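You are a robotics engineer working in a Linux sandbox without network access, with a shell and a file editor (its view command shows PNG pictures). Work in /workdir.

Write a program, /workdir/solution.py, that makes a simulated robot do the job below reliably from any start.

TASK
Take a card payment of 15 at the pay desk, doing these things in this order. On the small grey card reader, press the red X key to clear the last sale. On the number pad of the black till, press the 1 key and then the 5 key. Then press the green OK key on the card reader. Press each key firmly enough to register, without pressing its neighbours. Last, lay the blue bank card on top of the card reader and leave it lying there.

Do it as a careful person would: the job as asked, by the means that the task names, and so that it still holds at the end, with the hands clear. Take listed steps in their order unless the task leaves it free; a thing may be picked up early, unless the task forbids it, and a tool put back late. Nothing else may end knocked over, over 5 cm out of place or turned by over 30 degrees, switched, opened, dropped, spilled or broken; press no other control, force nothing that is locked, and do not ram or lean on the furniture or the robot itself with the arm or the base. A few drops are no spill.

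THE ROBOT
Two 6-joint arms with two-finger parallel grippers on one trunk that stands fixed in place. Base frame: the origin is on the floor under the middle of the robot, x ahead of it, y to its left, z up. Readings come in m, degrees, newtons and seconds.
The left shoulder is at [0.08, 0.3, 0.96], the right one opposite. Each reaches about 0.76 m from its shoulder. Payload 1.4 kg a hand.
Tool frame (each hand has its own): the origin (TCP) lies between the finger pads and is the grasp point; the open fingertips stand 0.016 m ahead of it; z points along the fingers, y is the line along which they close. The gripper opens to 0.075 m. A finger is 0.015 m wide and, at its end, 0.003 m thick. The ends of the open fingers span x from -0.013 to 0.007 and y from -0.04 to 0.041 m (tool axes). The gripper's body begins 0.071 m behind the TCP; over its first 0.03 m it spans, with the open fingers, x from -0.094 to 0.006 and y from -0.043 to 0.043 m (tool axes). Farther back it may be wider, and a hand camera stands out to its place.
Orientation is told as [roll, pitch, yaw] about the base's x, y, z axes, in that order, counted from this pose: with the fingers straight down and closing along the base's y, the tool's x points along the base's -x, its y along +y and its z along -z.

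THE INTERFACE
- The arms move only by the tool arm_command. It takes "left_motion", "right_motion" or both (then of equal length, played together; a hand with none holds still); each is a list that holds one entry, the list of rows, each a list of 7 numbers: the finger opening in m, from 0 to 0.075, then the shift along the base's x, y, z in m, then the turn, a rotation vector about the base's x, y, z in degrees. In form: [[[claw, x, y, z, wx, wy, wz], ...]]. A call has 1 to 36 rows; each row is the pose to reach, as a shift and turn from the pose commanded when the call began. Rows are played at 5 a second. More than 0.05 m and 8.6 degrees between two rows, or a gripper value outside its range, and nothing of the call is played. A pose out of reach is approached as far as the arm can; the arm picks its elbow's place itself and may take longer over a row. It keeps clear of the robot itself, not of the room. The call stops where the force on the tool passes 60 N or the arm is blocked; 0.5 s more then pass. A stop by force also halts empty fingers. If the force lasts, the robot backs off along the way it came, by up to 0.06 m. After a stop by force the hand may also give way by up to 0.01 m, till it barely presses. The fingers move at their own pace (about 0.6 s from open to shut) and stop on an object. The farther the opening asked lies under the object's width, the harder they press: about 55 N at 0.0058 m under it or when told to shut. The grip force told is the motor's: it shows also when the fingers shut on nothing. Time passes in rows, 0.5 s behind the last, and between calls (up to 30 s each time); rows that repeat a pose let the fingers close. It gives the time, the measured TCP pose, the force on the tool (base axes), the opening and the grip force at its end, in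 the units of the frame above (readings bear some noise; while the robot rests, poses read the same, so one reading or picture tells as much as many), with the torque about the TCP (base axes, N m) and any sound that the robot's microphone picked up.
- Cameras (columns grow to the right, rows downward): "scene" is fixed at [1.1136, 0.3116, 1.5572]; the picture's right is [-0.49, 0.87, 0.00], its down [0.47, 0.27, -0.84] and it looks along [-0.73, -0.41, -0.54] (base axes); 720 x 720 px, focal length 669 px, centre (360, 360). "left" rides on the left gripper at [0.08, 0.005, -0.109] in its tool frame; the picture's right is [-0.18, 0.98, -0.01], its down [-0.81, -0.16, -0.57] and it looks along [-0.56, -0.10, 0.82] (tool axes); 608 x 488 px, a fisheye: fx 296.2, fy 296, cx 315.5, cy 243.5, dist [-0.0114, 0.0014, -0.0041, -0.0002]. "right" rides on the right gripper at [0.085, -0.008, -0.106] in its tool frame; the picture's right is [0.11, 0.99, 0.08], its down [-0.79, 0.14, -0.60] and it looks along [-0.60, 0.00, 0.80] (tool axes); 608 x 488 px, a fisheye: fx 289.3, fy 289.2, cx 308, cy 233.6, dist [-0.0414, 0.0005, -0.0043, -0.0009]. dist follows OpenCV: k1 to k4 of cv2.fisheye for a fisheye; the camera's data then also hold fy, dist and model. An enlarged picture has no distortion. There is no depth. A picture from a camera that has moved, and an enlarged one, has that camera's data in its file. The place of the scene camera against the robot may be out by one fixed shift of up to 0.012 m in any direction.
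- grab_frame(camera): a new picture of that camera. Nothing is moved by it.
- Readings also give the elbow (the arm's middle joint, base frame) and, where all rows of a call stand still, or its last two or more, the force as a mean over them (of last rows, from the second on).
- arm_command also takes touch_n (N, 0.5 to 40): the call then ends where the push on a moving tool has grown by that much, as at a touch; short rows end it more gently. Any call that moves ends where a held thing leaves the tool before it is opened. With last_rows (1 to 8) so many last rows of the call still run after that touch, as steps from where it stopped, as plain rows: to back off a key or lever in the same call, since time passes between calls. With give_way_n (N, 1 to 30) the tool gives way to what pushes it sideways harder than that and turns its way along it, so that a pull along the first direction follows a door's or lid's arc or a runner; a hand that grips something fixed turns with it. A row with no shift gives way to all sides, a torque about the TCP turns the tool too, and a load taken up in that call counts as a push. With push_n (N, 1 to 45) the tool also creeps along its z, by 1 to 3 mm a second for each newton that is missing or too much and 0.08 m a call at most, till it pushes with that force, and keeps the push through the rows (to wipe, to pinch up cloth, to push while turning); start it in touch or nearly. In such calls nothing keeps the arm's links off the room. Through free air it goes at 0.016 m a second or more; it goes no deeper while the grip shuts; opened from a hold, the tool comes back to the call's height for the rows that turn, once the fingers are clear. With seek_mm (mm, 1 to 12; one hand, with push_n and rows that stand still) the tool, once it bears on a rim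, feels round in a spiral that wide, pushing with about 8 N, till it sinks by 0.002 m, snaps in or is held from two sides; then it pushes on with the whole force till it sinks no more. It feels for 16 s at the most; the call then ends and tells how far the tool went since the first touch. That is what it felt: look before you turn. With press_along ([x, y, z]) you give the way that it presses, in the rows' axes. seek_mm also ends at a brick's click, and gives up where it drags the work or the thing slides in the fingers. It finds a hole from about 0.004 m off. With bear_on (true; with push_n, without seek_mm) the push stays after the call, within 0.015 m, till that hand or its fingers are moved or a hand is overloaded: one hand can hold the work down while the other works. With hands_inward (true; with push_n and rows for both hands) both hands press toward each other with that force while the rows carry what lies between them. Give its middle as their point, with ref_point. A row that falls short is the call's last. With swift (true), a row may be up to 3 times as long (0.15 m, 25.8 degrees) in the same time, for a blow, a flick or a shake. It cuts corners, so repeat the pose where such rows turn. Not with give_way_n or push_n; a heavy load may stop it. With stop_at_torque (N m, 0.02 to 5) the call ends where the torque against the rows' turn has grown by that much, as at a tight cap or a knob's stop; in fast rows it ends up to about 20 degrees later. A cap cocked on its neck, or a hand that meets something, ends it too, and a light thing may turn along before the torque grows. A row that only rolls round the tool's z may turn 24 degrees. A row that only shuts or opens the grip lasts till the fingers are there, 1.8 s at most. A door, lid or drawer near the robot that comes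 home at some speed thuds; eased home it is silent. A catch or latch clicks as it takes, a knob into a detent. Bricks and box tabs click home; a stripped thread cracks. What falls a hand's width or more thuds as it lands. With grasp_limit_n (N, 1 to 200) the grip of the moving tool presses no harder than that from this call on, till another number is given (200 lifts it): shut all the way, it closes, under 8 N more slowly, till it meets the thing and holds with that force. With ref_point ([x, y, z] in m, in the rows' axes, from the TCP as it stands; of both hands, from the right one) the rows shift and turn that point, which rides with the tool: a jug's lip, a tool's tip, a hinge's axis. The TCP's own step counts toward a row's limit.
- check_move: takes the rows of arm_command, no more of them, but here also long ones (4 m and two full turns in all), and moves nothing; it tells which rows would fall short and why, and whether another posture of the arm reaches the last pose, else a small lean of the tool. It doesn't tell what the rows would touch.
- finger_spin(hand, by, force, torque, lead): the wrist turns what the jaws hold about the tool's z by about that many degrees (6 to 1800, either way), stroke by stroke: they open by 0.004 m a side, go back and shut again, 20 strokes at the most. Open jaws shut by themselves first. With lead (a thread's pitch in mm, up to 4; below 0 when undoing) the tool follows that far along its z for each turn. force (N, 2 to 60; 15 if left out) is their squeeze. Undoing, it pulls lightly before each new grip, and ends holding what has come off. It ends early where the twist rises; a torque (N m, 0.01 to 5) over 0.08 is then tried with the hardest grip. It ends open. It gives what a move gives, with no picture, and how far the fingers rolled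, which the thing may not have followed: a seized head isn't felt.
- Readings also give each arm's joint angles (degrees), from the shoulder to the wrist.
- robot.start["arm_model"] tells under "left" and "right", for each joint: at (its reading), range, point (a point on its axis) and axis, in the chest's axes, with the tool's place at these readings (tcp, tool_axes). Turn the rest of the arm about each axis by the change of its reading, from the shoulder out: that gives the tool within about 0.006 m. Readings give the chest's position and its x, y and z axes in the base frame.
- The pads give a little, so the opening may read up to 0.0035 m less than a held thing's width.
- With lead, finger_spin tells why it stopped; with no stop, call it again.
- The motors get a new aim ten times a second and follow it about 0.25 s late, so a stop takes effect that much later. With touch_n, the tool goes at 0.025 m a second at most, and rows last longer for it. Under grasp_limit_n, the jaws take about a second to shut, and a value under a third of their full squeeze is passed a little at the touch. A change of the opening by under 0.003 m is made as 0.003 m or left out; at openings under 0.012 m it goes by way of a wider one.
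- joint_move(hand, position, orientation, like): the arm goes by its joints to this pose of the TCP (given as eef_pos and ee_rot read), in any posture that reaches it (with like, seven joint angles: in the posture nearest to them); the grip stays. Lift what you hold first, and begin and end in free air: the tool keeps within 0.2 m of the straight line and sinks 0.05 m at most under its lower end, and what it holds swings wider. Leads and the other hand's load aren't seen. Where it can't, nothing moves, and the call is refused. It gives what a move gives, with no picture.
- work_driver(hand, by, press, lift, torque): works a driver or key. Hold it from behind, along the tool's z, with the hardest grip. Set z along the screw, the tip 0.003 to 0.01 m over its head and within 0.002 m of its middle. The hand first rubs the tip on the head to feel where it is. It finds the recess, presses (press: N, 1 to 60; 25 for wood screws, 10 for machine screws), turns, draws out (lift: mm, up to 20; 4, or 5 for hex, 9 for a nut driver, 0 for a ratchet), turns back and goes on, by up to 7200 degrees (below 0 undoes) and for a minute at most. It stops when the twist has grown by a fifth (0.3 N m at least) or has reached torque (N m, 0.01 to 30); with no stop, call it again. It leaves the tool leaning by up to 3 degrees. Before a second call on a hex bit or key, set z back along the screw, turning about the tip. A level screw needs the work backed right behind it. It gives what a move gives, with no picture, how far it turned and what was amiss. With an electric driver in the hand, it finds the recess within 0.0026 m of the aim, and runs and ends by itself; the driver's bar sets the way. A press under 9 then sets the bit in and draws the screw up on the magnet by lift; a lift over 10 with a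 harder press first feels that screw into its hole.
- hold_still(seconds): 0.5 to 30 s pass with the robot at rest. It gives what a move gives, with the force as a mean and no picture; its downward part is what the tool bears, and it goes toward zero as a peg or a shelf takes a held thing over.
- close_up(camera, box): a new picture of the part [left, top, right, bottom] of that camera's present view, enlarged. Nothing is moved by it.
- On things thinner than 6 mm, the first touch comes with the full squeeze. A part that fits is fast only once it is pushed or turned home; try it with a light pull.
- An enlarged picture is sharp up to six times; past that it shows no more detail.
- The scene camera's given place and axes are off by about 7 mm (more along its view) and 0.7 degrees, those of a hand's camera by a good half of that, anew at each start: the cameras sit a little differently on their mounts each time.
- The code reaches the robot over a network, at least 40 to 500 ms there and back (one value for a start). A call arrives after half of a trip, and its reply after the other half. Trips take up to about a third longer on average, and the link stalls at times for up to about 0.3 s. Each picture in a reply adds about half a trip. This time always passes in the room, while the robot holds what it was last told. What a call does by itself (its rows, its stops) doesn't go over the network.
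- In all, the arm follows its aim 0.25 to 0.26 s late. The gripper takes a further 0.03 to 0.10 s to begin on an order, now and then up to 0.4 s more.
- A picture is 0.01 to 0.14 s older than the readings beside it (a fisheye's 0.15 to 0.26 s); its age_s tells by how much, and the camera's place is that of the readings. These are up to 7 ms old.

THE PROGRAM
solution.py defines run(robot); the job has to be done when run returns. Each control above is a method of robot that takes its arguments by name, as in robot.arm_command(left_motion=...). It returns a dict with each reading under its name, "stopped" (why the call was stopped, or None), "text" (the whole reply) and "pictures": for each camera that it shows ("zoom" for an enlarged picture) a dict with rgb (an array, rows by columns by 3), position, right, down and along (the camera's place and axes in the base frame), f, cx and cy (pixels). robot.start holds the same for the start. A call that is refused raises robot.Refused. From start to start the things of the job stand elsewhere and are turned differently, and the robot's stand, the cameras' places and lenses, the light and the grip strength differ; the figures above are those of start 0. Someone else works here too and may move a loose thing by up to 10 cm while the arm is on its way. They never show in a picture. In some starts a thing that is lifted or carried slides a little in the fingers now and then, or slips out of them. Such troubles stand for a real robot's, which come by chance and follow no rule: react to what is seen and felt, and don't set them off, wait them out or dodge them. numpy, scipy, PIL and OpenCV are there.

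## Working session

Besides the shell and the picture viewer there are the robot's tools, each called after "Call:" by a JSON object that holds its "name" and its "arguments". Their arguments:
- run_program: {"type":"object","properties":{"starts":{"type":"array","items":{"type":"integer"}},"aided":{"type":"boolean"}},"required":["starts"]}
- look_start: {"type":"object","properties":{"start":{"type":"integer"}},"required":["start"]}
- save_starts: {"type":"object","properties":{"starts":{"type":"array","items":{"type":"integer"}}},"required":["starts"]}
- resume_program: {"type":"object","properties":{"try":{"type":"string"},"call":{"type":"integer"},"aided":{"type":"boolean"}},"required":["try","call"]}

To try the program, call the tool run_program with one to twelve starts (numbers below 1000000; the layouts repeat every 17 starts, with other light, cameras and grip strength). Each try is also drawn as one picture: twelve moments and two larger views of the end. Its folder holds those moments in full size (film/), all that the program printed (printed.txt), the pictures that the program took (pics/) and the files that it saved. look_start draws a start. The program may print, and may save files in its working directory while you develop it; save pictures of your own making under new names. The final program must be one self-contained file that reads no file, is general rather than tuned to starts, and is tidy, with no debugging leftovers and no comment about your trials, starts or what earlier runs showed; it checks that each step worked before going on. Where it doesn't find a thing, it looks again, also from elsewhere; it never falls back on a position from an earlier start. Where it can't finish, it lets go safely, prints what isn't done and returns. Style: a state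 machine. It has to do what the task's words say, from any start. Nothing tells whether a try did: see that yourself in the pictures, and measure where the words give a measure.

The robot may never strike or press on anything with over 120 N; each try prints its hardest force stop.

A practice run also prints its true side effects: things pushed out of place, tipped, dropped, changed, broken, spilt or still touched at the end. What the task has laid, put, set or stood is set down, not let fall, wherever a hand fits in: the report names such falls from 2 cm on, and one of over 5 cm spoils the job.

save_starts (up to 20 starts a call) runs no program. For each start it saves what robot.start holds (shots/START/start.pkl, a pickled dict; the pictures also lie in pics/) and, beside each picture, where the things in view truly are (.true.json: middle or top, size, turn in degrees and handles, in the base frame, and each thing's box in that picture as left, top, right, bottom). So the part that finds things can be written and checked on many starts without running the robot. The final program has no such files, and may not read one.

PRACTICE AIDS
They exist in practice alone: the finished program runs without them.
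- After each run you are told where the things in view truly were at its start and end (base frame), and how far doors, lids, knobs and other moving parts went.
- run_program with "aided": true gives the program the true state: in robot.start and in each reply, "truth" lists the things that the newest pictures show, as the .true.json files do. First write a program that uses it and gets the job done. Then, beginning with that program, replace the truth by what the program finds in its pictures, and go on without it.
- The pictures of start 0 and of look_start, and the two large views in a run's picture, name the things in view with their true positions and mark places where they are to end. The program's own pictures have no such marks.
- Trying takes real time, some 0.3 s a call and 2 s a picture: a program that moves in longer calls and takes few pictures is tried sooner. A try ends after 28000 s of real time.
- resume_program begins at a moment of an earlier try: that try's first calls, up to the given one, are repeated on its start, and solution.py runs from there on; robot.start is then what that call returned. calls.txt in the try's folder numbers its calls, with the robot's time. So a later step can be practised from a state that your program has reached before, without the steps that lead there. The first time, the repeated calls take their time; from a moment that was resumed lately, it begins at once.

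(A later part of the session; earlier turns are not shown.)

Call:
{"name": "run_program", "arguments": {"starts": [5109,5110,5111,5112,5113,5114,5115,5116]}}

```text
start 5109: the program ran to its end; ended at 349 s after 169 calls; force stops 0; side effects: none; picture: runs/034_start5109/film.png
truly, at the start (base frame, m): card reader cancel key middle [0.581, 0.11, 0.922], slid to -0.0 (shut 0.0, open 0.002); till one key middle [0.647, -0.261, 1.059], slid to -0.0 (shut 0.0, open 0.002); till five key middle [0.667, -0.287, 1.066], slid to -0.0 (shut 0.0, open 0.002); card reader enter key middle [0.549, 0.102, 0.922], slid to -0.0 (shut 0.0, open 0.002); bank card middle [0.497, 0.232, 0.898], turned -16.0 degrees; card reader middle [0.582, 0.034, 0.924], turned -167.0 degrees; salad token middle [0.479, 0.426, 0.9], turned -75.0 degrees; salad token middle [0.563, 0.447, 0.9], turned -146.0 degrees; salad token middle [0.565, 0.507, 0.9], turned -1.0 degrees; card reader five key middle [0.573, 0.074, 0.928], slid to -0.0 (shut 0.0, open 0.002); salad token middle [0.523, 0.573, 0.9], turned 166.0 degrees; till cash key middle [0.607, -0.401, 1.051], slid to -0.0 (shut 0.0, open 0.002); index card middle [0.666, 0.444, 0.899], turned -129.0 degrees; salad token middle [0.563, 0.625, 0.9], turned 88.0 degrees; till void key middle [0.675, -0.409, 1.073], slid to -0.0 (shut 0.0, open 0.002)
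truly, at the end (base frame, m): card reader cancel key middle [0.587, 0.106, 0.922], slid to -0.0 (shut 0.0, open 0.002); till one key middle [0.647, -0.261, 1.059], slid to -0.0 (shut 0.0, open 0.002); till five key middle [0.667, -0.287, 1.066], slid to -0.0 (shut 0.0, open 0.002); card reader enter key middle [0.554, 0.099, 0.922], slid to -0.0 (shut 0.0, open 0.002); bank card middle [0.591, 0.039, 0.933], turned -168.0 degrees; card reader middle [0.585, 0.03, 0.924], turned -168.0 degrees; salad token middle [0.479, 0.426, 0.9], turned -75.0 degrees; till cash key middle [0.607, -0.401, 1.051], slid to -0.0 (shut 0.0, open 0.002); salad token middle [0.523, 0.573, 0.9], turned 166.0 degrees; salad token middle [0.563, 0.447, 0.9], turned -146.0 degrees; salad token middle [0.565, 0.507, 0.9], turned -1.0 degrees; salad token middle [0.563, 0.625, 0.9], turned 88.0 degrees; till void key middle [0.675, -0.409, 1.073], slid to -0.0 (shut 0.0, open 0.002)
truly, parts that move: card reader cancel key slides from 0 (shut) to 2 (open) mm: -0 at the start, -0 to 2 on the way, -0 at the end; till one key slides from 0 (shut) to 2 (open) mm: -0 at the start, -0 to 2 on the way, -0 at the end; till five key slides from 0 (shut) to 2 (open) mm: -0 at the start, -0 to 2 on the way, -0 at the end; card reader enter key slides from 0 (shut) to 2 (open) mm: -0 at the start, -0 to 1.6 on the way, -0 at the end; card reader five key slides from 0 (shut) to 2 (open) mm: -0 at the start, -0 to -0 on the way, -0 at the end; till cash key slides from 0 (shut) to 2 (open) mm: -0 at the start, -0 to -0 on the way, -0 at the end; till void key slides from 0 (shut) to 2 (open) mm: -0 at the start, -0 to -0 on the way, -0 at the end; till cash drawer slides from 0 (shut) to 300 (open)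 mm: 0 at the start, 0 to 0 on the way, 0 at the end
Trouble while checking that the card lies on the card reader: the card does not show on the card reader
The payment is taken and the card lies on the card reader.

start 5110: the program ran to its end; ended at 353 s after 177 calls; force stops 0; side effects: none; picture: runs/034_start5110/film.png
truly, at the start (base frame, m): card reader cancel key middle [0.427, -0.095, 0.926], slid to -0.0 (shut 0.0, open 0.002); till one key middle [0.678, -0.281, 1.063], slid to -0.0 (shut 0.0, open 0.002); till five key middle [0.703, -0.303, 1.07], slid to -0.0 (shut 0.0, open 0.002); card reader enter key middle [0.446, -0.122, 0.926], slid to -0.0 (shut 0.0, open 0.002); bank card middle [0.411, 0.172, 0.902], turned -65.0 degrees; card reader middle [0.497, -0.066, 0.928], turned -55.0 degrees; salad token middle [0.308, 0.536, 0.904], turned 148.0 degrees; salad token middle [0.352, 0.436, 0.904], turned -53.0 degrees; salad token middle [0.396, 0.525, 0.904], turned 175.0 degrees; salad token middle [0.41, 0.417, 0.904], turned 157.0 degrees; salad token middle [0.374, 0.316, 0.904], turned 124.0 degrees; card reader five key middle [0.463, -0.089, 0.932], slid to -0.0 (shut 0.0, open 0.002); index card middle [0.476, 0.451, 0.903], turned -83.0 degrees; grow kit middle [0.502, -0.149, 0.624], turned -88.0 degrees; grow kit middle [0.575, -0.315, 0.624], turned -78.0 degrees; bags drawer middle [0.417, 0.534, 0.706], slid to 0.0617 (shut 0.0, open 0.334)
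truly, at the end (base frame, m): card reader cancel key middle [0.429, -0.095, 0.926], slid to -0.0 (shut 0.0, open 0.002); till one key middle [0.678, -0.281, 1.063], slid to -0.0 (shut 0.0, open 0.002); till five key middle [0.703, -0.303, 1.07], slid to -0.0 (shut 0.0, open 0.002); card reader enter key middle [0.448, -0.121, 0.926], slid to -0.0 (shut 0.0, open 0.002); bank card middle [0.496, -0.082, 0.938], turned -62.0 degrees; card reader middle [0.498, -0.065, 0.928], turned -55.0 degrees; salad token middle [0.352, 0.436, 0.904], turned -53.0 degrees; salad token middle [0.308, 0.536, 0.904], turned 148.0 degrees; salad token middle [0.374, 0.316, 0.904], turned 124.0 degrees; salad token middle [0.41, 0.417, 0.904], turned 157.0 degrees; salad token middle [0.396, 0.525, 0.904], turned 175.0 degrees; index card middle [0.476, 0.451, 0.903], turned -83.0 degrees; till cash key middle [0.672, -0.427, 1.055], slid to -0.0 (shut 0.0, open 0.002); card reader five key middle [0.465, -0.089, 0.932], slid to -0.0 (shut 0.0, open 0.002); bags drawer middle [0.417, 0.534, 0.706], slid to 0.0617 (shut 0.0, open 0.334)
truly, parts that move: card reader cancel key slides from 0 (shut) to 2 (open) mm: -0 at the start, -0 to 2 on the way, -0 at the end; till one key slides from 0 (shut) to 2 (open) mm: -0 at the start, -0 to 2 on the way, -0 at the end; till five key slides from 0 (shut) to 2 (open) mm: -0 at the start, -0 to 2 on the way, -0 at the end; card reader enter key slides from 0 (shut) to 2 (open) mm: -0 at the start, -0 to 2 on the way, -0 at the end; card reader five key slides from 0 (shut) to 2 (open) mm: -0 at the start, -0 to -0 on the way, -0 at the end; bags drawer slides from 0 (shut) to 334 (open) mm: 61.7 at the start, 61.7 to 61.7 on the way, 61.7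 at the end; till cash key slides from 0 (shut) to 2 (open) mm: -0 at the start, -0 to -0 on the way, -0 at the end; till cash drawer slides from 0 (shut) to 300 (open) mm: 0 at the start, 0 to 0 on the way, 0 at the end
Trouble while sliding the card to the counter's edge: the card is not where it was expected
The payment is taken and the card lies on the card reader.

start 5111: the program ran to its end; ended at 249 s after 135 calls; force stops 0; side effects: none; picture: runs/034_start5111/film.png
truly, at the start (base frame, m): card reader cancel key middle [0.594, 0.215, 0.934], slid to -0.0 (shut 0.0, open 0.002); till one key middle [0.678, -0.095, 1.07], slid to -0.0 (shut 0.0, open 0.002); till five key middle [0.704, -0.117, 1.078], slid to -0.0 (shut 0.0, open 0.002); card reader enter key middle [0.616, 0.239, 0.934], slid to -0.0 (shut 0.0, open 0.002); bank card middle [0.43, 0.422, 0.91], turned 125.0 degrees; card reader middle [0.549, 0.275, 0.936], turned 49.0 degrees; salad token middle [0.375, 0.516, 0.912], turned 173.0 degrees; salad token middle [0.358, 0.628, 0.912], turned 16.0 degrees; salad token middle [0.433, 0.629, 0.912], turned -141.0 degrees; salad token middle [0.353, 0.712, 0.912], turned -121.0 degrees; salad token middle [0.43, 0.705, 0.912], turned -161.0 degrees; grow kit middle [0.544, -0.311, 0.634], turned -57.0 degrees; grow kit middle [0.569, -0.124, 0.634], turned -91.0 degrees; card reader five key middle [0.58, 0.248, 0.94], slid to -0.0 (shut 0.0, open 0.002); till cash key middle [0.671, -0.241, 1.063], slid to -0.0 (shut 0.0, open 0.002); till cash drawer middle [0.706, -0.118, 0.946], slid to 0.0 (shut 0.0, open 0.3)
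truly, at the end (base frame, m): card reader cancel key middle [0.594, 0.215, 0.934], slid to -0.0 (shut 0.0, open 0.002); till one key middle [0.678, -0.095, 1.07], slid to -0.0 (shut 0.0, open 0.002); till five key middle [0.704, -0.117, 1.078], slid to -0.0 (shut 0.0, open 0.002); card reader enter key middle [0.616, 0.24, 0.934], slid to -0.0 (shut 0.0, open 0.002); bank card middle [0.565, 0.259, 0.945], turned -157.0 degrees; card reader middle [0.549, 0.275, 0.936], turned 49.0 degrees; salad token middle [0.375, 0.516, 0.912], turned 173.0 degrees; salad token middle [0.358, 0.628, 0.912], turned 16.0 degrees; salad token middle [0.433, 0.629, 0.912], turned -141.0 degrees; salad token middle [0.353, 0.712, 0.912], turned -121.0 degrees; salad token middle [0.43, 0.705, 0.912], turned -161.0 degrees
truly, parts that move: card reader cancel key slides from 0 (shut) to 2 (open) mm: -0 at the start, -0 to 2 on the way, -0 at the end; till one key slides from 0 (shut) to 2 (open) mm: -0 at the start, -0 to 2 on the way, -0 at the end; till five key slides from 0 (shut) to 2 (open) mm: -0 at the start, -0 to 2 on the way, -0 at the end; card reader enter key slides from 0 (shut) to 2 (open) mm: -0 at the start, -0 to 2 on the way, -0 at the end; card reader five key slides from 0 (shut) to 2 (open) mm: -0 at the start, -0 to -0 on the way, -0 at the end; till cash key slides from 0 (shut) to 2 (open) mm: -0 at the start, -0 to -0 on the way, -0 at the end; till cash drawer slides from 0 (shut) to 300 (open) mm: 0 at the start, 0 to 0 on the way, 0 at the end; till void key slides from 0 (shut) to 2 (open) mm: -0 at the start, -0 to -0 on the way, -0 at the end
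The payment is taken and the card lies on the card reader.

start 5112: the program ran to its end; ended at 476 s after 222 calls; force stops 0; side effects: none; picture: runs/034_start5112/film.png
truly, at the start (base frame, m): card reader cancel key middle [0.664, 0.195, 0.917], slid to -0.0 (shut 0.0, open 0.002); till one key middle [0.672, -0.206, 1.053], slid to -0.0 (shut 0.0, open 0.002); till five key middle [0.694, -0.23, 1.061], slid to -0.0 (shut 0.0, open 0.002); card reader enter key middle [0.631, 0.199, 0.917], slid to -0.0 (shut 0.0, open 0.002); bank card middle [0.479, 0.206, 0.893], turned -139.0 degrees; card reader middle [0.638, 0.124, 0.919], turned 172.0 degrees; salad token middle [0.444, 0.395, 0.895], turned 23.0 degrees; salad token middle [0.506, 0.421, 0.895], turned 170.0 degrees; salad token middle [0.441, 0.533, 0.895], turned 104.0 degrees; salad token middle [0.431, 0.601, 0.895], turned 155.0 degrees; card reader five key middle [0.643, 0.165, 0.923], slid to -0.0 (shut 0.0, open 0.002); grow kit middle [0.56, -0.373, 0.608], turned -127.0 degrees; till cash key middle [0.648, -0.35, 1.046], slid to -0.0 (shut 0.0, open 0.002); grow kit middle [0.564, -0.216, 0.608], turned -78.0 degrees; grow kit middle [0.508, 0.117, 0.608], turned -69.0 degrees; till cash drawer middle [0.697, -0.231, 0.929], slid to 0.0 (shut 0.0, open 0.3)
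truly, at the end (base frame, m): card reader cancel key middle [0.664, 0.195, 0.917], slid to -0.0 (shut 0.0, open 0.002); till one key middle [0.672, -0.206, 1.053], slid to -0.0 (shut 0.0, open 0.002); till five key middle [0.694, -0.23, 1.061], slid to -0.0 (shut 0.0, open 0.002); card reader enter key middle [0.632, 0.199, 0.917], slid to -0.0 (shut 0.0, open 0.002); bank card middle [0.635, 0.137, 0.929], turned 170.0 degrees; card reader middle [0.638, 0.124, 0.919], turned 172.0 degrees; salad token middle [0.444, 0.395, 0.895], turned 23.0 degrees; salad token middle [0.441, 0.533, 0.895], turned 104.0 degrees; salad token middle [0.506, 0.421, 0.895], turned 170.0 degrees; salad token middle [0.431, 0.601, 0.895], turned 155.0 degrees; till cash key middle [0.648, -0.35, 1.046], slid to -0.0 (shut 0.0, open 0.002); salad token middle [0.535, 0.671, 0.895], turned -119.0 degrees
truly, parts that move: card reader cancel key slides from 0 (shut) to 2 (open) mm: -0 at the start, -0 to 2 on the way, -0 at the end; till one key slides from 0 (shut) to 2 (open) mm: -0 at the start, -0 to 2 on the way, -0 at the end; till five key slides from 0 (shut) to 2 (open) mm: -0 at the start, -0 to 2 on the way, -0 at the end; card reader enter key slides from 0 (shut) to 2 (open) mm: -0 at the start, -0 to 2 on the way, -0 at the end; card reader five key slides from 0 (shut) to 2 (open) mm: -0 at the start, -0 to -0 on the way, -0 at the end; till cash key slides from 0 (shut) to 2 (open) mm: -0 at the start, -0 to -0 on the way, -0 at the end; till cash drawer slides from 0 (shut) to 300 (open) mm: 0 at the start, 0 to 0 on the way, 0 at the end; till void key slides from 0 (shut) to 2 (open) mm: -0 at the start, -0 to -0 on the way, -0 at the end
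Trouble while checking that the card lies on the card reader: the card does not show on the card reader
The payment is taken and the card lies on the card reader.

start 5113: the program ran to its end; ended at 184 s after 107 calls; force stops 0; side effects: none; picture: runs/034_start5113/film.png
truly, at the start (base frame, m): card reader cancel key middle [0.54, 0.091, 0.934], slid to -0.0 (shut 0.0, open 0.002); till one key middle [0.663, -0.315, 1.07], slid to -0.0 (shut 0.0, open 0.002); till five key middle [0.685, -0.34, 1.077], slid to -0.0 (shut 0.0, open 0.002); card reader enter key middle [0.535, 0.058, 0.934], slid to -0.0 (shut 0.0, open 0.002); bank card middle [0.46, 0.07, 0.91], turned 8.0 degrees; card reader middle [0.61, 0.062, 0.936], turned -100.0 degrees; salad token middle [0.446, 0.35, 0.912], turned 8.0 degrees; salad token middle [0.433, 0.461, 0.912], turned -12.0 degrees; salad token middle [0.515, 0.373, 0.912], turned 137.0 degrees; salad token middle [0.434, 0.556, 0.912], turned -118.0 degrees; index card middle [0.603, 0.393, 0.91], turned -88.0 degrees; salad token middle [0.497, 0.552, 0.912], turned 170.0 degrees; grow kit middle [0.51, -0.19, 0.626], turned -93.0 degrees; card reader five key middle [0.569, 0.069, 0.94], slid to -0.0 (shut 0.0, open 0.002); bags drawer middle [0.541, 0.527, 0.713], slid to 0.0341 (shut 0.0, open 0.334); cotton wrapping cloth middle [0.584, 0.376, 0.653], its own corners [[0.464, 0.504, 0.654], [0.455, 0.265, 0.653], [0.696, 0.254, 0.654], [0.705, 0.492, 0.653]], 100% lying open
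truly, at the end (base frame, m): card reader cancel key middle [0.546, 0.089, 0.934], slid to -0.0 (shut 0.0, open 0.002); till one key middle [0.663, -0.315, 1.07], slid to -0.0 (shut 0.0, open 0.002); till five key middle [0.685, -0.34, 1.077], slid to -0.0 (shut 0.0, open 0.002); card reader enter key middle [0.541, 0.057, 0.934], slid to -0.0 (shut 0.0, open 0.002); bank card middle [0.588, 0.069, 0.944], turned 45.0 degrees; card reader middle [0.616, 0.061, 0.936], turned -100.0 degrees; salad token middle [0.433, 0.461, 0.912], turned -12.0 degrees; salad token middle [0.446, 0.35, 0.912], turned 8.0 degrees; salad token middle [0.515, 0.373, 0.912], turned 137.0 degrees; index card middle [0.603, 0.393, 0.91], turned -88.0 degrees; till cash key middle [0.637, -0.459, 1.063], slid to -0.0 (shut 0.0, open 0.002)
truly, parts that move: card reader cancel key slides from 0 (shut) to 2 (open) mm: -0 at the start, -0 to 2 on the way, -0 at the end; till one key slides from 0 (shut) to 2 (open) mm: -0 at the start, -0 to 2 on the way, -0 at the end; till five key slides from 0 (shut) to 2 (open) mm: -0 at the start, -0 to 2 on the way, -0 at the end; card reader enter key slides from 0 (shut) to 2 (open) mm: -0 at the start, -0 to 2 on the way, -0 at the end; card reader five key slides from 0 (shut) to 2 (open) mm: -0 at the start, -0 to -0 on the way, -0 at the end; bags drawer slides from 0 (shut) to 334 (open) mm: 34.1 at the start, 34.1 to 34.1 on the way, 34.1 at the end; till cash key slides from 0 (shut) to 2 (open) mm: -0 at the start, -0 to -0 on the way, -0 at the end; till cash drawer slides from 0 (shut) to 300 (open) mm: 0 at the start, 0 to 0 on the way, 0 at the end
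The payment is taken and the card lies on the card reader.

start 5114: the program ran to its end; ended at 218 s after 115 calls; force stops 0; side effects: none; picture: runs/034_start5114/film.png
truly, at the start (base frame, m): card reader cancel key middle [0.571, 0.039, 0.929], slid to -0.0 (shut 0.0, open 0.002); till one key middle [0.658, -0.279, 1.065], slid to -0.0 (shut 0.0, open 0.002); till five key middle [0.678, -0.305, 1.072], slid to -0.0 (shut 0.0, open 0.002); card reader enter key middle [0.602, 0.026, 0.929], slid to -0.0 (shut 0.0, open 0.002); bank card middle [0.555, 0.282, 0.905], turned -10.0 degrees; card reader middle [0.613, 0.101, 0.931], turned -22.0 degrees; salad token middle [0.496, 0.334, 0.907], turned -84.0 degrees; salad token middle [0.459, 0.448, 0.907], turned -84.0 degrees; salad token middle [0.55, 0.411, 0.907], turned -131.0 degrees; salad token middle [0.526, 0.514, 0.907], turned -107.0 degrees; till cash key middle [0.622, -0.421, 1.058], slid to -0.0 (shut 0.0, open 0.002); card reader five key middle [0.598, 0.063, 0.935], slid to -0.0 (shut 0.0, open 0.002); salad token middle [0.592, 0.59, 0.907], turned -147.0 degrees; index card middle [0.654, 0.537, 0.905], turned -124.0 degrees
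truly, at the end (base frame, m): card reader cancel key middle [0.573, 0.037, 0.929], slid to -0.0 (shut 0.0, open 0.002); till one key middle [0.658, -0.279, 1.065], slid to -0.0 (shut 0.0, open 0.002); till five key middle [0.678, -0.305, 1.072], slid to -0.0 (shut 0.0, open 0.002); card reader enter key middle [0.604, 0.026, 0.929], slid to -0.0 (shut 0.0, open 0.002); bank card middle [0.604, 0.09, 0.94], turned -18.0 degrees; card reader middle [0.615, 0.1, 0.931], turned -21.0 degrees; salad token middle [0.459, 0.448, 0.907], turned -84.0 degrees; salad token middle [0.496, 0.334, 0.907], turned -84.0 degrees; salad token middle [0.526, 0.514, 0.907], turned -107.0 degrees; salad token middle [0.55, 0.411, 0.907], turned -131.0 degrees; till cash key middle [0.622, -0.421, 1.058], slid to -0.0 (shut 0.0, open 0.002); salad token middle [0.592, 0.59, 0.907], turned -147.0 degrees; till void key middle [0.69, -0.427, 1.08], slid to -0.0 (shut 0.0, open 0.002)
truly, parts that move: card reader cancel key slides from 0 (shut) to 2 (open) mm: -0 at the start, -0 to 2 on the way, -0 at the end; till one key slides from 0 (shut) to 2 (open) mm: -0 at the start, -0 to 2 on the way, -0 at the end; till five key slides from 0 (shut) to 2 (open) mm: -0 at the start, -0 to 1.5 on the way, -0 at the end; card reader enter key slides from 0 (shut) to 2 (open) mm: -0 at the start, -0 to 1.8 on the way, -0 at the end; till cash key slides from 0 (shut) to 2 (open) mm: -0 at the start, -0 to -0 on the way, -0 at the end; card reader five key slides from 0 (shut) to 2 (open) mm: -0 at the start, -0 to -0 on the way, -0 at the end; till void key slides from 0 (shut) to 2 (open) mm: -0 at the start, -0 to -0 on the way, -0 at the end; till cash drawer slides from 0 (shut) to 300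 (open) mm: 0 at the start, 0 to 0 on the way, 0 at the end
The payment is taken and the card lies on the card reader.

start 5115: the program ran to its end; ended at 194 s after 121 calls; force stops 0; side effects: none; picture: runs/034_start5115/film.png
truly, at the start (base frame, m): card reader cancel key middle [0.681, 0.144, 0.916], slid to -0.0 (shut 0.0, open 0.002); till one key middle [0.635, -0.188, 1.053], slid to -0.0 (shut 0.0, open 0.002); till five key middle [0.657, -0.214, 1.06], slid to -0.0 (shut 0.0, open 0.002); card reader enter key middle [0.653, 0.128, 0.916], slid to -0.0 (shut 0.0, open 0.002); bank card middle [0.411, 0.258, 0.892], turned 166.0 degrees; card reader middle [0.703, 0.072, 0.918], turned -150.0 degrees; salad token middle [0.446, 0.422, 0.894], turned -17.0 degrees; salad token middle [0.465, 0.495, 0.894], turned 132.0 degrees; salad token middle [0.42, 0.601, 0.894], turned 7.0 degrees; till cash key middle [0.603, -0.331, 1.045], slid to -0.0 (shut 0.0, open 0.002); salad token middle [0.475, 0.638, 0.894], turned 74.0 degrees; salad token middle [0.55, 0.615, 0.894], turned -141.0 degrees; card reader five key middle [0.683, 0.108, 0.922], slid to -0.0 (shut 0.0, open 0.002)
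truly, at the end (base frame, m): card reader cancel key middle [0.682, 0.144, 0.916], slid to -0.0 (shut 0.0, open 0.002); till one key middle [0.635, -0.188, 1.053], slid to -0.0 (shut 0.0, open 0.002); till five key middle [0.657, -0.214, 1.06], slid to -0.0 (shut 0.0, open 0.002); card reader enter key middle [0.653, 0.128, 0.916], slid to -0.0 (shut 0.0, open 0.002); bank card middle [0.699, 0.096, 0.927], turned -178.0 degrees; card reader middle [0.704, 0.072, 0.918], turned -150.0 degrees; salad token middle [0.446, 0.422, 0.894], turned -17.0 degrees; salad token middle [0.465, 0.495, 0.894], turned 132.0 degrees; salad token middle [0.42, 0.601, 0.894], turned 7.0 degrees; till cash key middle [0.603, -0.331, 1.045], slid to -0.0 (shut 0.0, open 0.002); salad token middle [0.475, 0.638, 0.894], turned 74.0 degrees; salad token middle [0.55, 0.615, 0.894], turned -141.0 degrees; till void key middle [0.672, -0.335, 1.067], slid to -0.0 (shut 0.0, open 0.002); index card middle [0.623, 0.6, 0.893], turned -68.0 degrees
truly, parts that move: card reader cancel key slides from 0 (shut) to 2 (open) mm: -0 at the start, -0 to 2 on the way, -0 at the end; till one key slides from 0 (shut) to 2 (open) mm: -0 at the start, -0 to 2 on the way, -0 at the end; till five key slides from 0 (shut) to 2 (open) mm: -0 at the start, -0 to 2 on the way, -0 at the end; card reader enter key slides from 0 (shut) to 2 (open) mm: -0 at the start, -0 to 2 on the way, -0 at the end; till cash key slides from 0 (shut) to 2 (open) mm: -0 at the start, -0 to -0 on the way, -0 at the end; card reader five key slides from 0 (shut) to 2 (open) mm: -0 at the start, -0 to -0 on the way, -0 at the end; till void key slides from 0 (shut) to 2 (open) mm: -0 at the start, -0 to -0 on the way, -0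 at the end; till cash drawer slides from 0 (shut) to 300 (open) mm: 0 at the start, 0 to 0 on the way, 0 at the end
The payment is taken and the card lies on the card reader.

start 5116: the program ran to its end; ended at 213 s after 114 calls; force stops 0; side effects: none; picture: runs/034_start5116/film.png
truly, at the start (base frame, m): card reader cancel key middle [0.502, 0.336, 0.93], slid to -0.0 (shut 0.0, open 0.002); till one key middle [0.647, -0.002, 1.067], slid to -0.0 (shut 0.0, open 0.002); till five key middle [0.671, -0.025, 1.074], slid to -0.0 (shut 0.0, open 0.002); card reader enter key middle [0.481, 0.31, 0.93], slid to -0.0 (shut 0.0, open 0.002); bank card middle [0.347, 0.547, 0.906], turned -117.0 degrees; card reader middle [0.549, 0.277, 0.932], turned -129.0 degrees; salad token middle [0.405, 0.655, 0.908], turned -154.0 degrees; salad token middle [0.457, 0.609, 0.908], turned 40.0 degrees; grow kit middle [0.482, -0.212, 0.626], turned -93.0 degrees; card reader five key middle [0.517, 0.303, 0.936], slid to -0.0 (shut 0.0, open 0.002); salad token middle [0.437, 0.727, 0.908], turned -54.0 degrees; salad token middle [0.334, 0.794, 0.908], turned -127.0 degrees; till cash key middle [0.633, -0.148, 1.059], slid to -0.0 (shut 0.0, open 0.002); grow kit middle [0.549, -0.029, 0.626], turned -47.0 degrees; salad token middle [0.439, 0.809, 0.908], turned 172.0 degrees; grow kit middle [0.622, -0.156, 0.626], turned -120.0 degrees
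truly, at the end (base frame, m): card reader cancel key middle [0.502, 0.335, 0.93], slid to -0.0 (shut 0.0, open 0.002); till one key middle [0.647, -0.002, 1.067], slid to -0.0 (shut 0.0, open 0.002); till five key middle [0.671, -0.025, 1.074], slid to -0.0 (shut 0.0, open 0.002); card reader enter key middle [0.482, 0.31, 0.93], slid to -0.0 (shut 0.0, open 0.002); bank card middle [0.536, 0.294, 0.941], turned -153.0 degrees; card reader middle [0.55, 0.277, 0.932], turned -128.0 degrees; card reader five key middle [0.517, 0.302, 0.936], slid to -0.0 (shut 0.0, open 0.002); salad token middle [0.457, 0.609, 0.908], turned 40.0 degrees; salad token middle [0.405, 0.655, 0.908], turned -154.0 degrees; salad token middle [0.437, 0.727, 0.908], turned -54.0 degrees; salad token middle [0.334, 0.794, 0.908], turned -127.0 degrees
truly, parts that move: card reader cancel key slides from 0 (shut) to 2 (open) mm: -0 at the start, -0 to 2 on the way, -0 at the end; till one key slides from 0 (shut) to 2 (open) mm: -0 at the start, -0 to 2 on the way, -0 at the end; till five key slides from 0 (shut) to 2 (open) mm: -0 at the start, -0 to 2 on the way, -0 at the end; card reader enter key slides from 0 (shut) to 2 (open) mm: -0 at the start, -0 to 2 on the way, -0 at the end; card reader five key slides from 0 (shut) to 2 (open) mm: -0 at the start, -0 to -0 on the way, -0 at the end; till cash key slides from 0 (shut) to 2 (open) mm: -0 at the start, -0 to -0 on the way, -0 at the end; till void key slides from 0 (shut) to 2 (open) mm: -0 at the start, -0 to -0 on the way, -0 at the end; till cash drawer slides from 0 (shut) to 300 (open) mm: 0 at the start, 0 to 0 on the way, 0 at the end
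The payment is taken and the card lies on the card reader.
```

View /workdir/runs/034_start5109/film.png

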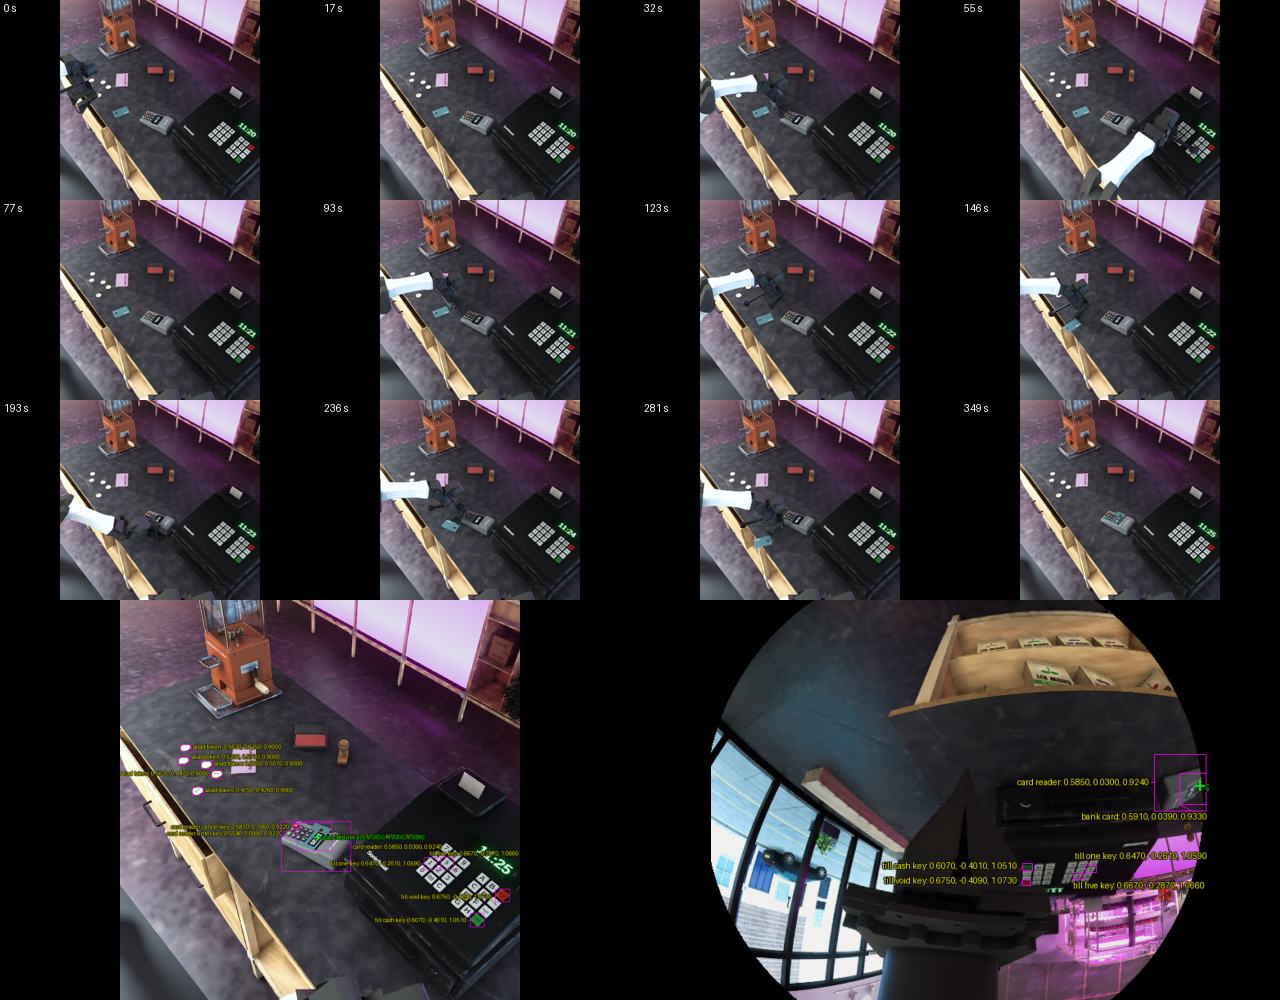

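View /workdir/runs/034_start5112/film.png

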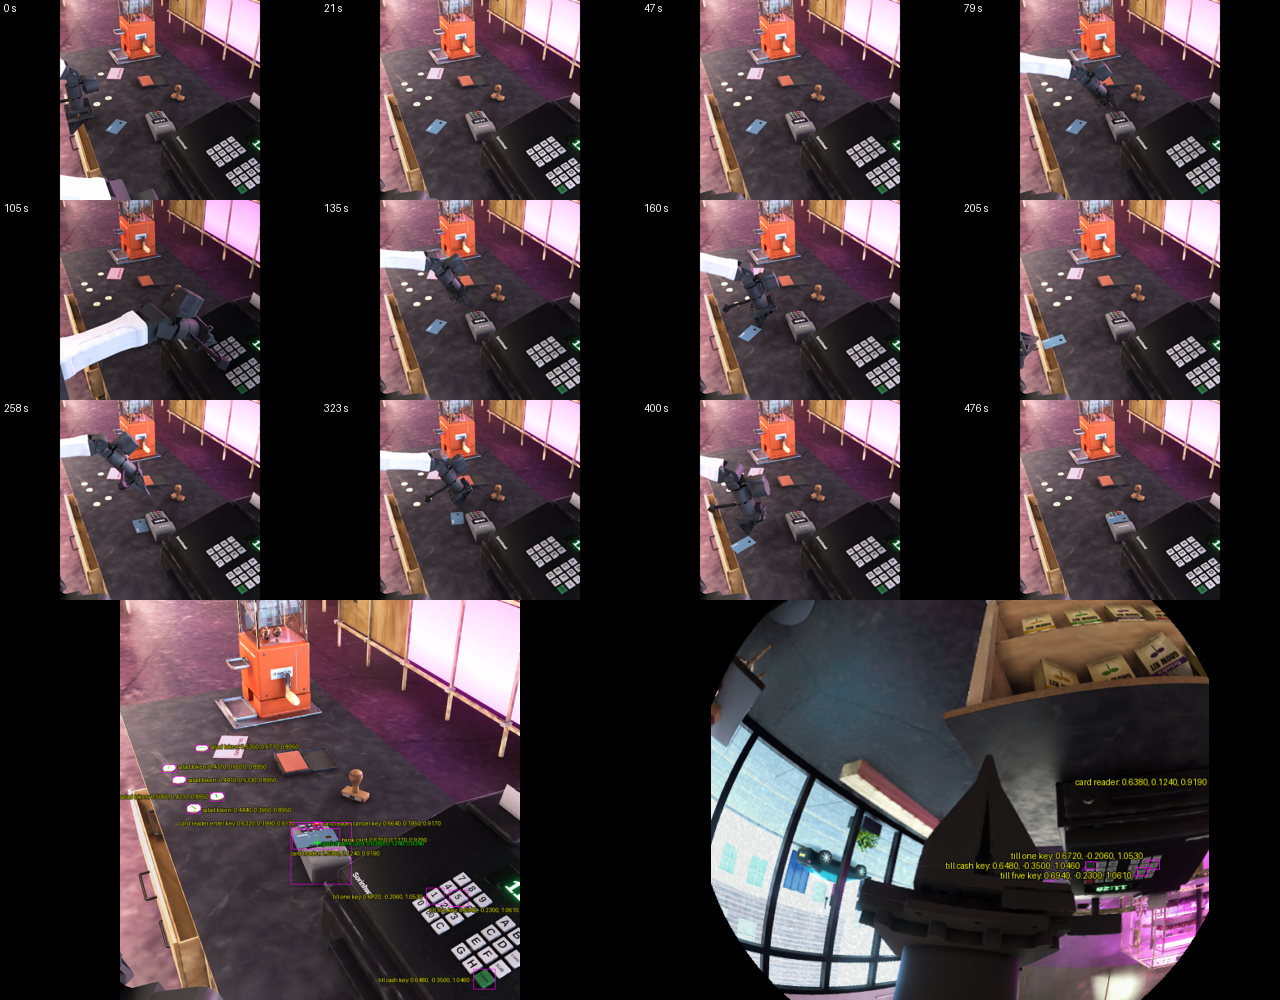

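```bash
cd /workdir && ls runs/034_start5109 runs/034_start5109/pics | head -120; cut -c1-200 runs/034_start5109/calls.txt | sed -n 1,175p
```

```text
runs/034_start5109:
calls.txt
film
film.png
pics
printed.txt
solution.py

runs/034_start5109/pics:
000_left.json
000_left.png
000_right.json
000_right.png
000_scene.json
000_scene.png
002_zoom.json
002_zoom.png
005_zoom.json
005_zoom.png
009_zoom.json
009_zoom.png
011_scene.json
011_scene.png
012_scene.json
012_scene.png
015_zoom.json
015_zoom.png
016_zoom.json
016_zoom.png
020_zoom.json
020_zoom.png
021_zoom.json
021_zoom.png
030_zoom.json
030_zoom.png
031_zoom.json
031_zoom.png
033_zoom.json
033_zoom.png
034_zoom.json
034_zoom.png
042_zoom.json
042_zoom.png
043_zoom.json
043_zoom.png
046_zoom.json
046_zoom.png
047_zoom.json
047_zoom.png
057_zoom.json
057_zoom.png
058_zoom.json
058_zoom.png
060_zoom.json
060_zoom.png
061_zoom.json
061_zoom.png
066_scene.json
066_scene.png
068_left.json
068_left.png
071_zoom.json
071_zoom.png
084_zoom.json
084_zoom.png
097_zoom.json
097_zoom.png
098_zoom.json
098_zoom.png
107_zoom.json
107_zoom.png
108_zoom.json
108_zoom.png
111_zoom.json
111_zoom.png
121_zoom.json
121_zoom.png
122_zoom.json
122_zoom.png
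131_zoom.json
131_zoom.png
134_zoom.json
134_zoom.png
135_scene.json
135_scene.png
137_left.json
137_left.png
139_zoom.json
139_zoom.png
150_zoom.json
150_zoom.png
160_zoom.json
160_zoom.png
161_zoom.json
161_zoom.png
169_zoom.json
169_zoom.png
170_zoom.json
170_zoom.png
180_zoom.json
180_zoom.png
181_zoom.json
181_zoom.png
183_zoom.json
183_zoom.png
193_zoom.json
193_zoom.png
194_zoom.json
194_zoom.png
203_zoom.json
203_zoom.png
1 2.9 s arm_command
2 3.2 s close_up
3 6.1 s arm_command
4 6.4 s close_up
5 10.4 s arm_command
6 12.5 s arm_command
7 12.9 s close_up
8 15.7 s arm_command
9 16.1 s grab_frame
10 16.7 s grab_frame
11 21.8 s arm_command
12 22.2 s close_up
13 22.9 s close_up
14 25.7 s arm_command
15 26.9 s arm_command
16 27.2 s close_up
17 28.0 s close_up
18 29.7 s arm_command
19 32.0 s arm_command
20 34.1 s arm_command
21 38.7 s arm_command
22 44.2 s arm_command
23 44.5 s close_up
24 45.3 s close_up
25 48.4 s arm_command
26 48.8 s close_up
27 49.6 s close_up
28 51.3 s arm_command
29 52.8 s arm_command
30 55.5 s arm_command
31 58.0 s arm_command
32 59.5 s arm_command
33 59.9 s close_up
34 60.7 s close_up
35 63.4 s arm_command
36 63.8 s close_up
37 64.6 s close_up
38 66.3 s arm_command
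39 68.7 s arm_command
40 71.6 s arm_command
41 76.8 s arm_command
42 82.0 s arm_command
43 82.3 s close_up
44 83.1 s close_up
45 85.8 s arm_command
46 86.2 s close_up
47 87.0 s close_up
48 88.7 s arm_command
49 90.7 s arm_command
50 93.0 s arm_command
51 93.4 s grab_frame
52 97.7 s arm_command
53 98.1 s grab_frame
54 101.7 s arm_command
55 102.0 s close_up
56 104.2 s arm_command
57 105.9 s arm_command
58 110.8 s arm_command
59 112.0 s arm_command
60 113.3 s arm_command
61 114.5 s arm_command
62 115.8 s arm_command
63 117.0 s arm_command
64 119.3 s arm_command
65 120.8 s arm_command
66 121.1 s close_up
67 123.2 s arm_command
68 124.7 s arm_command
69 129.8 s arm_command
70 131.1 s arm_command
71 132.4 s arm_command
72 133.6 s arm_command
73 134.9 s arm_command
74 137.0 s arm_command
75 138.4 s arm_command
76 138.8 s close_up
77 139.3 s close_up
78 141.4 s arm_command
79 142.8 s arm_command
80 146.4 s arm_command
81 147.7 s arm_command
82 149.0 s arm_command
83 151.0 s arm_command
84 152.5 s arm_command
85 152.9 s close_up
86 153.5 s close_up
87 160.3 s arm_command
88 160.7 s close_up
89 162.8 s arm_command
90 165.7 s arm_command
91 169.0 s arm_command
92 171.4 s arm_command
93 173.4 s arm_command
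94 175.7 s arm_command
95 179.2 s arm_command
96 179.6 s close_up
97 180.4 s close_up
98 184.2 s arm_command
99 186.3 s arm_command
100 188.2 s arm_command
101 193.2 s arm_command
102 196.7 s arm_command
103 199.4 s arm_command
104 203.1 s arm_command
105 203.4 s close_up
106 210.2 s arm_command
107 210.5 s close_up
108 211.5 s grab_frame
109 216.3 s arm_command
110 216.7 s grab_frame
111 219.9 s arm_command
112 220.3 s close_up
113 223.6 s arm_command
114 225.0 s arm_command
115 230.1 s arm_command
116 231.5 s arm_command
117 232.8 s arm_command
118 234.0 s arm_command
119 236.3 s arm_command
120 239.0 s arm_command
121 239.4 s close_up
122 241.8 s arm_command
123 243.5 s arm_command
124 248.8 s arm_command
125 250.1 s arm_command
126 251.3 s arm_command
127 252.5 s arm_command
128 254.8 s arm_command
129 256.2 s arm_command
130 256.6 s close_up
131 257.2 s close_up
132 259.7 s arm_command
133 261.1 s arm_command
134 266.3 s arm_command
135 267.5 s arm_command
136 269.8 s arm_command
137 271.4 s arm_command
138 271.8 s close_up
139 272.4 s close_up
140 274.7 s arm_command
141 276.2 s arm_command
142 279.7 s arm_command
143 280.9 s arm_command
144 282.2 s arm_command
145 283.4 s arm_command
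146 285.5 s arm_command
147 287.0 s arm_command
148 287.3 s close_up
149 287.9 s close_up
150 295.1 s arm_command
151 295.4 s close_up
152 297.1 s arm_command
153 299.6 s arm_command
154 303.1 s arm_command
155 305.1 s arm_command
156 306.8 s arm_command
157 309.0 s arm_command
158 314.0 s arm_command
159 314.4 s close_up
160 315.2 s close_up
161 321.4 s arm_command
162 323.2 s arm_command
163 324.7 s arm_command
164 330.0 s arm_command
165 333.5 s arm_command
166 335.3 s arm_command
167 340.7 s arm_command
168 341.1 s close_up
169 348.6 s arm_command
```

```bash
cd /workdir && ls src dev && cat dev/views.py | head -60; ls runs/034_start5112/pics | grep png | tr '\n' ' '; ls runs/034_start5109/film
```

```text
dev:
base0.py
build.sh
dbg.py
e1.py
e2.py
e3.py
err.pkl
final_candidate1.py
fing.py
fing2.py
geo.py
lib.py
m.png
m.py
m0.png
m1.png
m2.png
m3.png
m4.png
rect0.py
resume.sh
show.py
sub.py
sum.sh
t.png
t1.py
t10.py
t11.py
t12.py
t13.py
t14.py
t15.py
t2.py
t3.py
t4.py
t5.py
t6.py
t7.py
t8.py
t9.py
tile.py
trunk.pkl
views.py
x1.py
x2.py
x3.py
x4.py
x5.py
x6.py

src:
10_base.py
20_fingers.py
30_keypads.py
40_card.py
50_arm.py
60_hand.py
70_plans.py
75_push.py
80_job.py
exec(open('/workdir/dev/lib.py').read())
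ims=[]
for a in sys.argv[3:]:
    run,ns=a.split(':')
    for n in ns.split(','):
        for k in (range(int(n.split('-')[0]),int(n.split('-')[1])+1) if '-' in n else [int(n)]):
            try: ims.append(bgr(load_view(run,k),run.split('start')[1]+':'+str(k)))
            except FileNotFoundError: pass
cv2.imwrite('/workdir/dev/t.png',tile(ims,int(sys.argv[1]),int(sys.argv[2]),.8))
000_left.png 000_right.png 000_scene.png 005_zoom.png 008_zoom.png 012_zoom.png 014_scene.png 015_zoom.png 016_zoom.png 019_right.png 020_scene.png 021_zoom.png 022_zoom.png 026_left.png 029_left.png 032_left.png 035_left.png 038_zoom.png 039_zoom.png 044_zoom.png 045_zoom.png 054_zoom.png 055_zoom.png 057_zoom.png 058_zoom.png 065_zoom.png 066_zoom.png 069_zoom.png 070_zoom.png 079_zoom.png 080_zoom.png 083_zoom.png 084_zoom.png 089_scene.png 091_left.png 094_zoom.png 103_zoom.png 104_zoom.png 114_zoom.png 115_zoom.png 124_zoom.png 125_zoom.png 128_zoom.png 129_zoom.png 138_zoom.png 139_zoom.png 149_zoom.png 152_zoom.png 153_scene.png 155_left.png 157_zoom.png 168_zoom.png 174_zoom.png 182_zoom.png 189_zoom.png 199_zoom.png 208_zoom.png 217_zoom.png 218_zoom.png 228_zoom.png 229_zoom.png 238_zoom.png 239_zoom.png 242_zoom.png 243_zoom.png 252_zoom.png 253_zoom.png 261_zoom.png 00_0s.png
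01_17s.png
02_32s.png
03_55s.png
04_77s.png
05_93s.png
06_123s.png
07_146s.png
08_193s.png
09_236s.png
10_281s.png
11_349s.png
```

```bash
cd /workdir && grep -n "^class \|^def \|    def " solution.py
```

```text
27:class Failure(Exception):
33:def rot(axis, degrees):
40:def from_rotvec(degrees):
44:def to_rotvec(matrix):
48:def norm(v):
52:def unit(v):
56:def heading(v):
60:def wrap(degrees, period=360):
64:def plane_grid(box, step):
73:class Pose:
77:    def __call__(self, points):
80:    def __matmul__(self, other):
83:    def local(self, points):
86:    def inverse(self):
89:    def shifted(self, by):
92:    def turned(self, turn, about):
96:    def yaw(self):
100:def upright(p, yaw):
106:class View:
109:    def __init__(self, picture):
120:    def _bend(self, angle):
123:    def project(self, points):
133:    def rays(self, pixels):
142:    def hit(self, pixels, point, normal=UP):
148:    def sees(self, points):
158:    def box_round(self, points, margin):
166:    def colours(self, pixels, image=None):
171:    def sample(self, points, image=None):
175:def log_grey(rgb):
179:def blur(image, sigma):
183:def blobs(mask, least):
192:def within_reach(point):
196:def fit_pose(misses, guess, middle, noise, tilt_doubt=4.0):
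198:    def pose(x):
201:    def residuals(x):
215:def finger_thickness(back):
219:def hidden_by_hand(eye, points, opening):
229:def finger_outline(opening):
241:def camera_shift(views):
268:class Device:
281:    def key(self, label):
285:    def outline(self):
290:    def number_block(self):
293:    def drawing(self, step):
297:        def cover(x0, x1, y0, y1):
315:def key_grid(rows, first_column):
340:def redness(rgb):
347:def masked_correlation(image, seen, template):
349:    def total(a, b):
362:def match_keypad(view, device, guess, reach, yaws=(0,), heights=(0,)):
388:def key_glyphs(view, device, pad, slack):
414:def refine_keypad(view, device, guess):
416:    def misses(pose):
431:def keypad_guesses(view, device, height):
453:def find_keypad(view, device, height, expected=None):
476:class Card:
484:def card_outline(count=16):
491:def box_distance(xy, half):
497:def blueness(rgb):
502:def card_guesses(view, plane):
525:def card_border(view, card, reach):
560:def trace_card(view, guess):
562:    def misses(pose):
588:def find_card(view, plane, expected=None):
597:def find_card_on_reader(view, reader):
599:    def blue_share(shape):
621:def warmth(rgb):
627:def find_edge(view, guess, reach, length, turn):
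647:def find_clutter(view, edge):
671:def joint_frames(side, joints):
681:def forward(side, joints):
685:def inverse(side, tip):
701:def reachable(joints, margin=0.0):
705:def jacobian(side, joints):
711:def attitude(bearing, dip, roll):
716:def arm_spheres(side, joints, opening):
728:def segment_distance(points, a, b):
733:def body_gap(side, joints):
750:class Hand:
753:    def __init__(self, robot, side):
768:    def reading(self, name):
772:    def opening(self):
776:    def read_tip(self):
781:    def joints(self):
785:    def tip(self):
788:    def look(self, at=None, margin=0.02):
799:    def learn(self, thing):
801:        def residuals(x):
812:    def play(self, commands, claws):
828:    def steps(self, start, end, speed):
837:    def lead(self, change):
842:    def follow(self, path, speed, forces=(0, 0, 0), claw=None):
860:    def line(self, start, goal):
870:    def move(self, goal, speed=0.06, claw=None):
873:    def lift(self, height):
882:    def settle(self, goal, speed=0.04):
889:    def push(self, contact, normal, force):
891:        def at(*heights):
901:    def stroke(self, first, last):
916:    def grip(self, claw):
929:def solid_distance(points, pose, solids):
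939:def shortfall(value, wanted, scale):
943:class Desk:
946:    def __init__(self):
954:    def top(self):
960:    def device_distance(self, points):
964:    def clearance(self, hand, joints, opening, ahead=()):
972:    def strain(self, hand, pose, opening):
984:    def cheapest(self, hand, options, opening=0.0):
997:    def choose(self, hand, options, opening=0.0):
1003:    def route(self, hand, goal):
1005:        def gap(joints):
1022:    def grasps(self, hand, step=2):
1030:def attitudes(hand, point, dips, rolls=range(-120, 121, 15), swings=range(-45, 46, 15)):
1035:def touching(point, R, normal=UP):
1040:def lookout_options(hand, point, normal=UP):
1052:def overlook_options(top, y):
1061:def poor_view(hand, pose, device, body):
1069:def press_options(hand, device, body, label):
1081:def hover_options(hand, card):
1088:def stroke_options(hand, start, end):
1096:def upper_side(R):
1101:def grasp_options(card, roll, step):
1110:def lowering_poses(card, dip, roll, way_out):
1121:def lay_options(reader, roll):
1131:def carry_options(hand, hold, reader):
1152:def rim_pushes():
1170:def grasp_costs(desk, hand, middle):
1172:    def cost(place, yaw):
1182:def next_push(desk, hand):
1184:    def room(distances, at):
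1188:    def on_top(at):
1238:class State(Enum):
1261:class Payment:
1264:    def __init__(self, robot):
1272:    def run(self):
1290:    def travel(self, hand, goal):
1293:    def visit(self, hand, options):
1300:    def park(self, hand):
1306:    def use(self, hand):
1311:    def hand_for(self, thing):
1316:    def calibrate(self, hand):
1331:    def spot(self, thing, view):
1342:    def measure(self, hand, thing):
1344:        def spotted(margin):
1361:    def scene_views(self):
1370:    def search_views(self, thing):
1391:    def locate(self, thing):
1395:    def track(self, hand, thing):
1407:    def confirm_place(self, thing, before):
1414:    def measure_edge(self, hand):
1424:    def prepare(self):
1433:    def survey(self):
1438:    def aim(self, hand, device, label, R):
1455:    def press_key(self):
1468:    def holds_card(self):
1475:    def find_card(self):
1496:    def can_take_card(self):
1506:    def slide_card(self):
1530:    def take_card(self):
1562:    def set_down(self, hold, low, out, sunk, clear):
1577:    def lay_card(self):
1581:        def options():
1595:    def check_card(self):
1608:    def finish(self):
1625:def run(robot):
```

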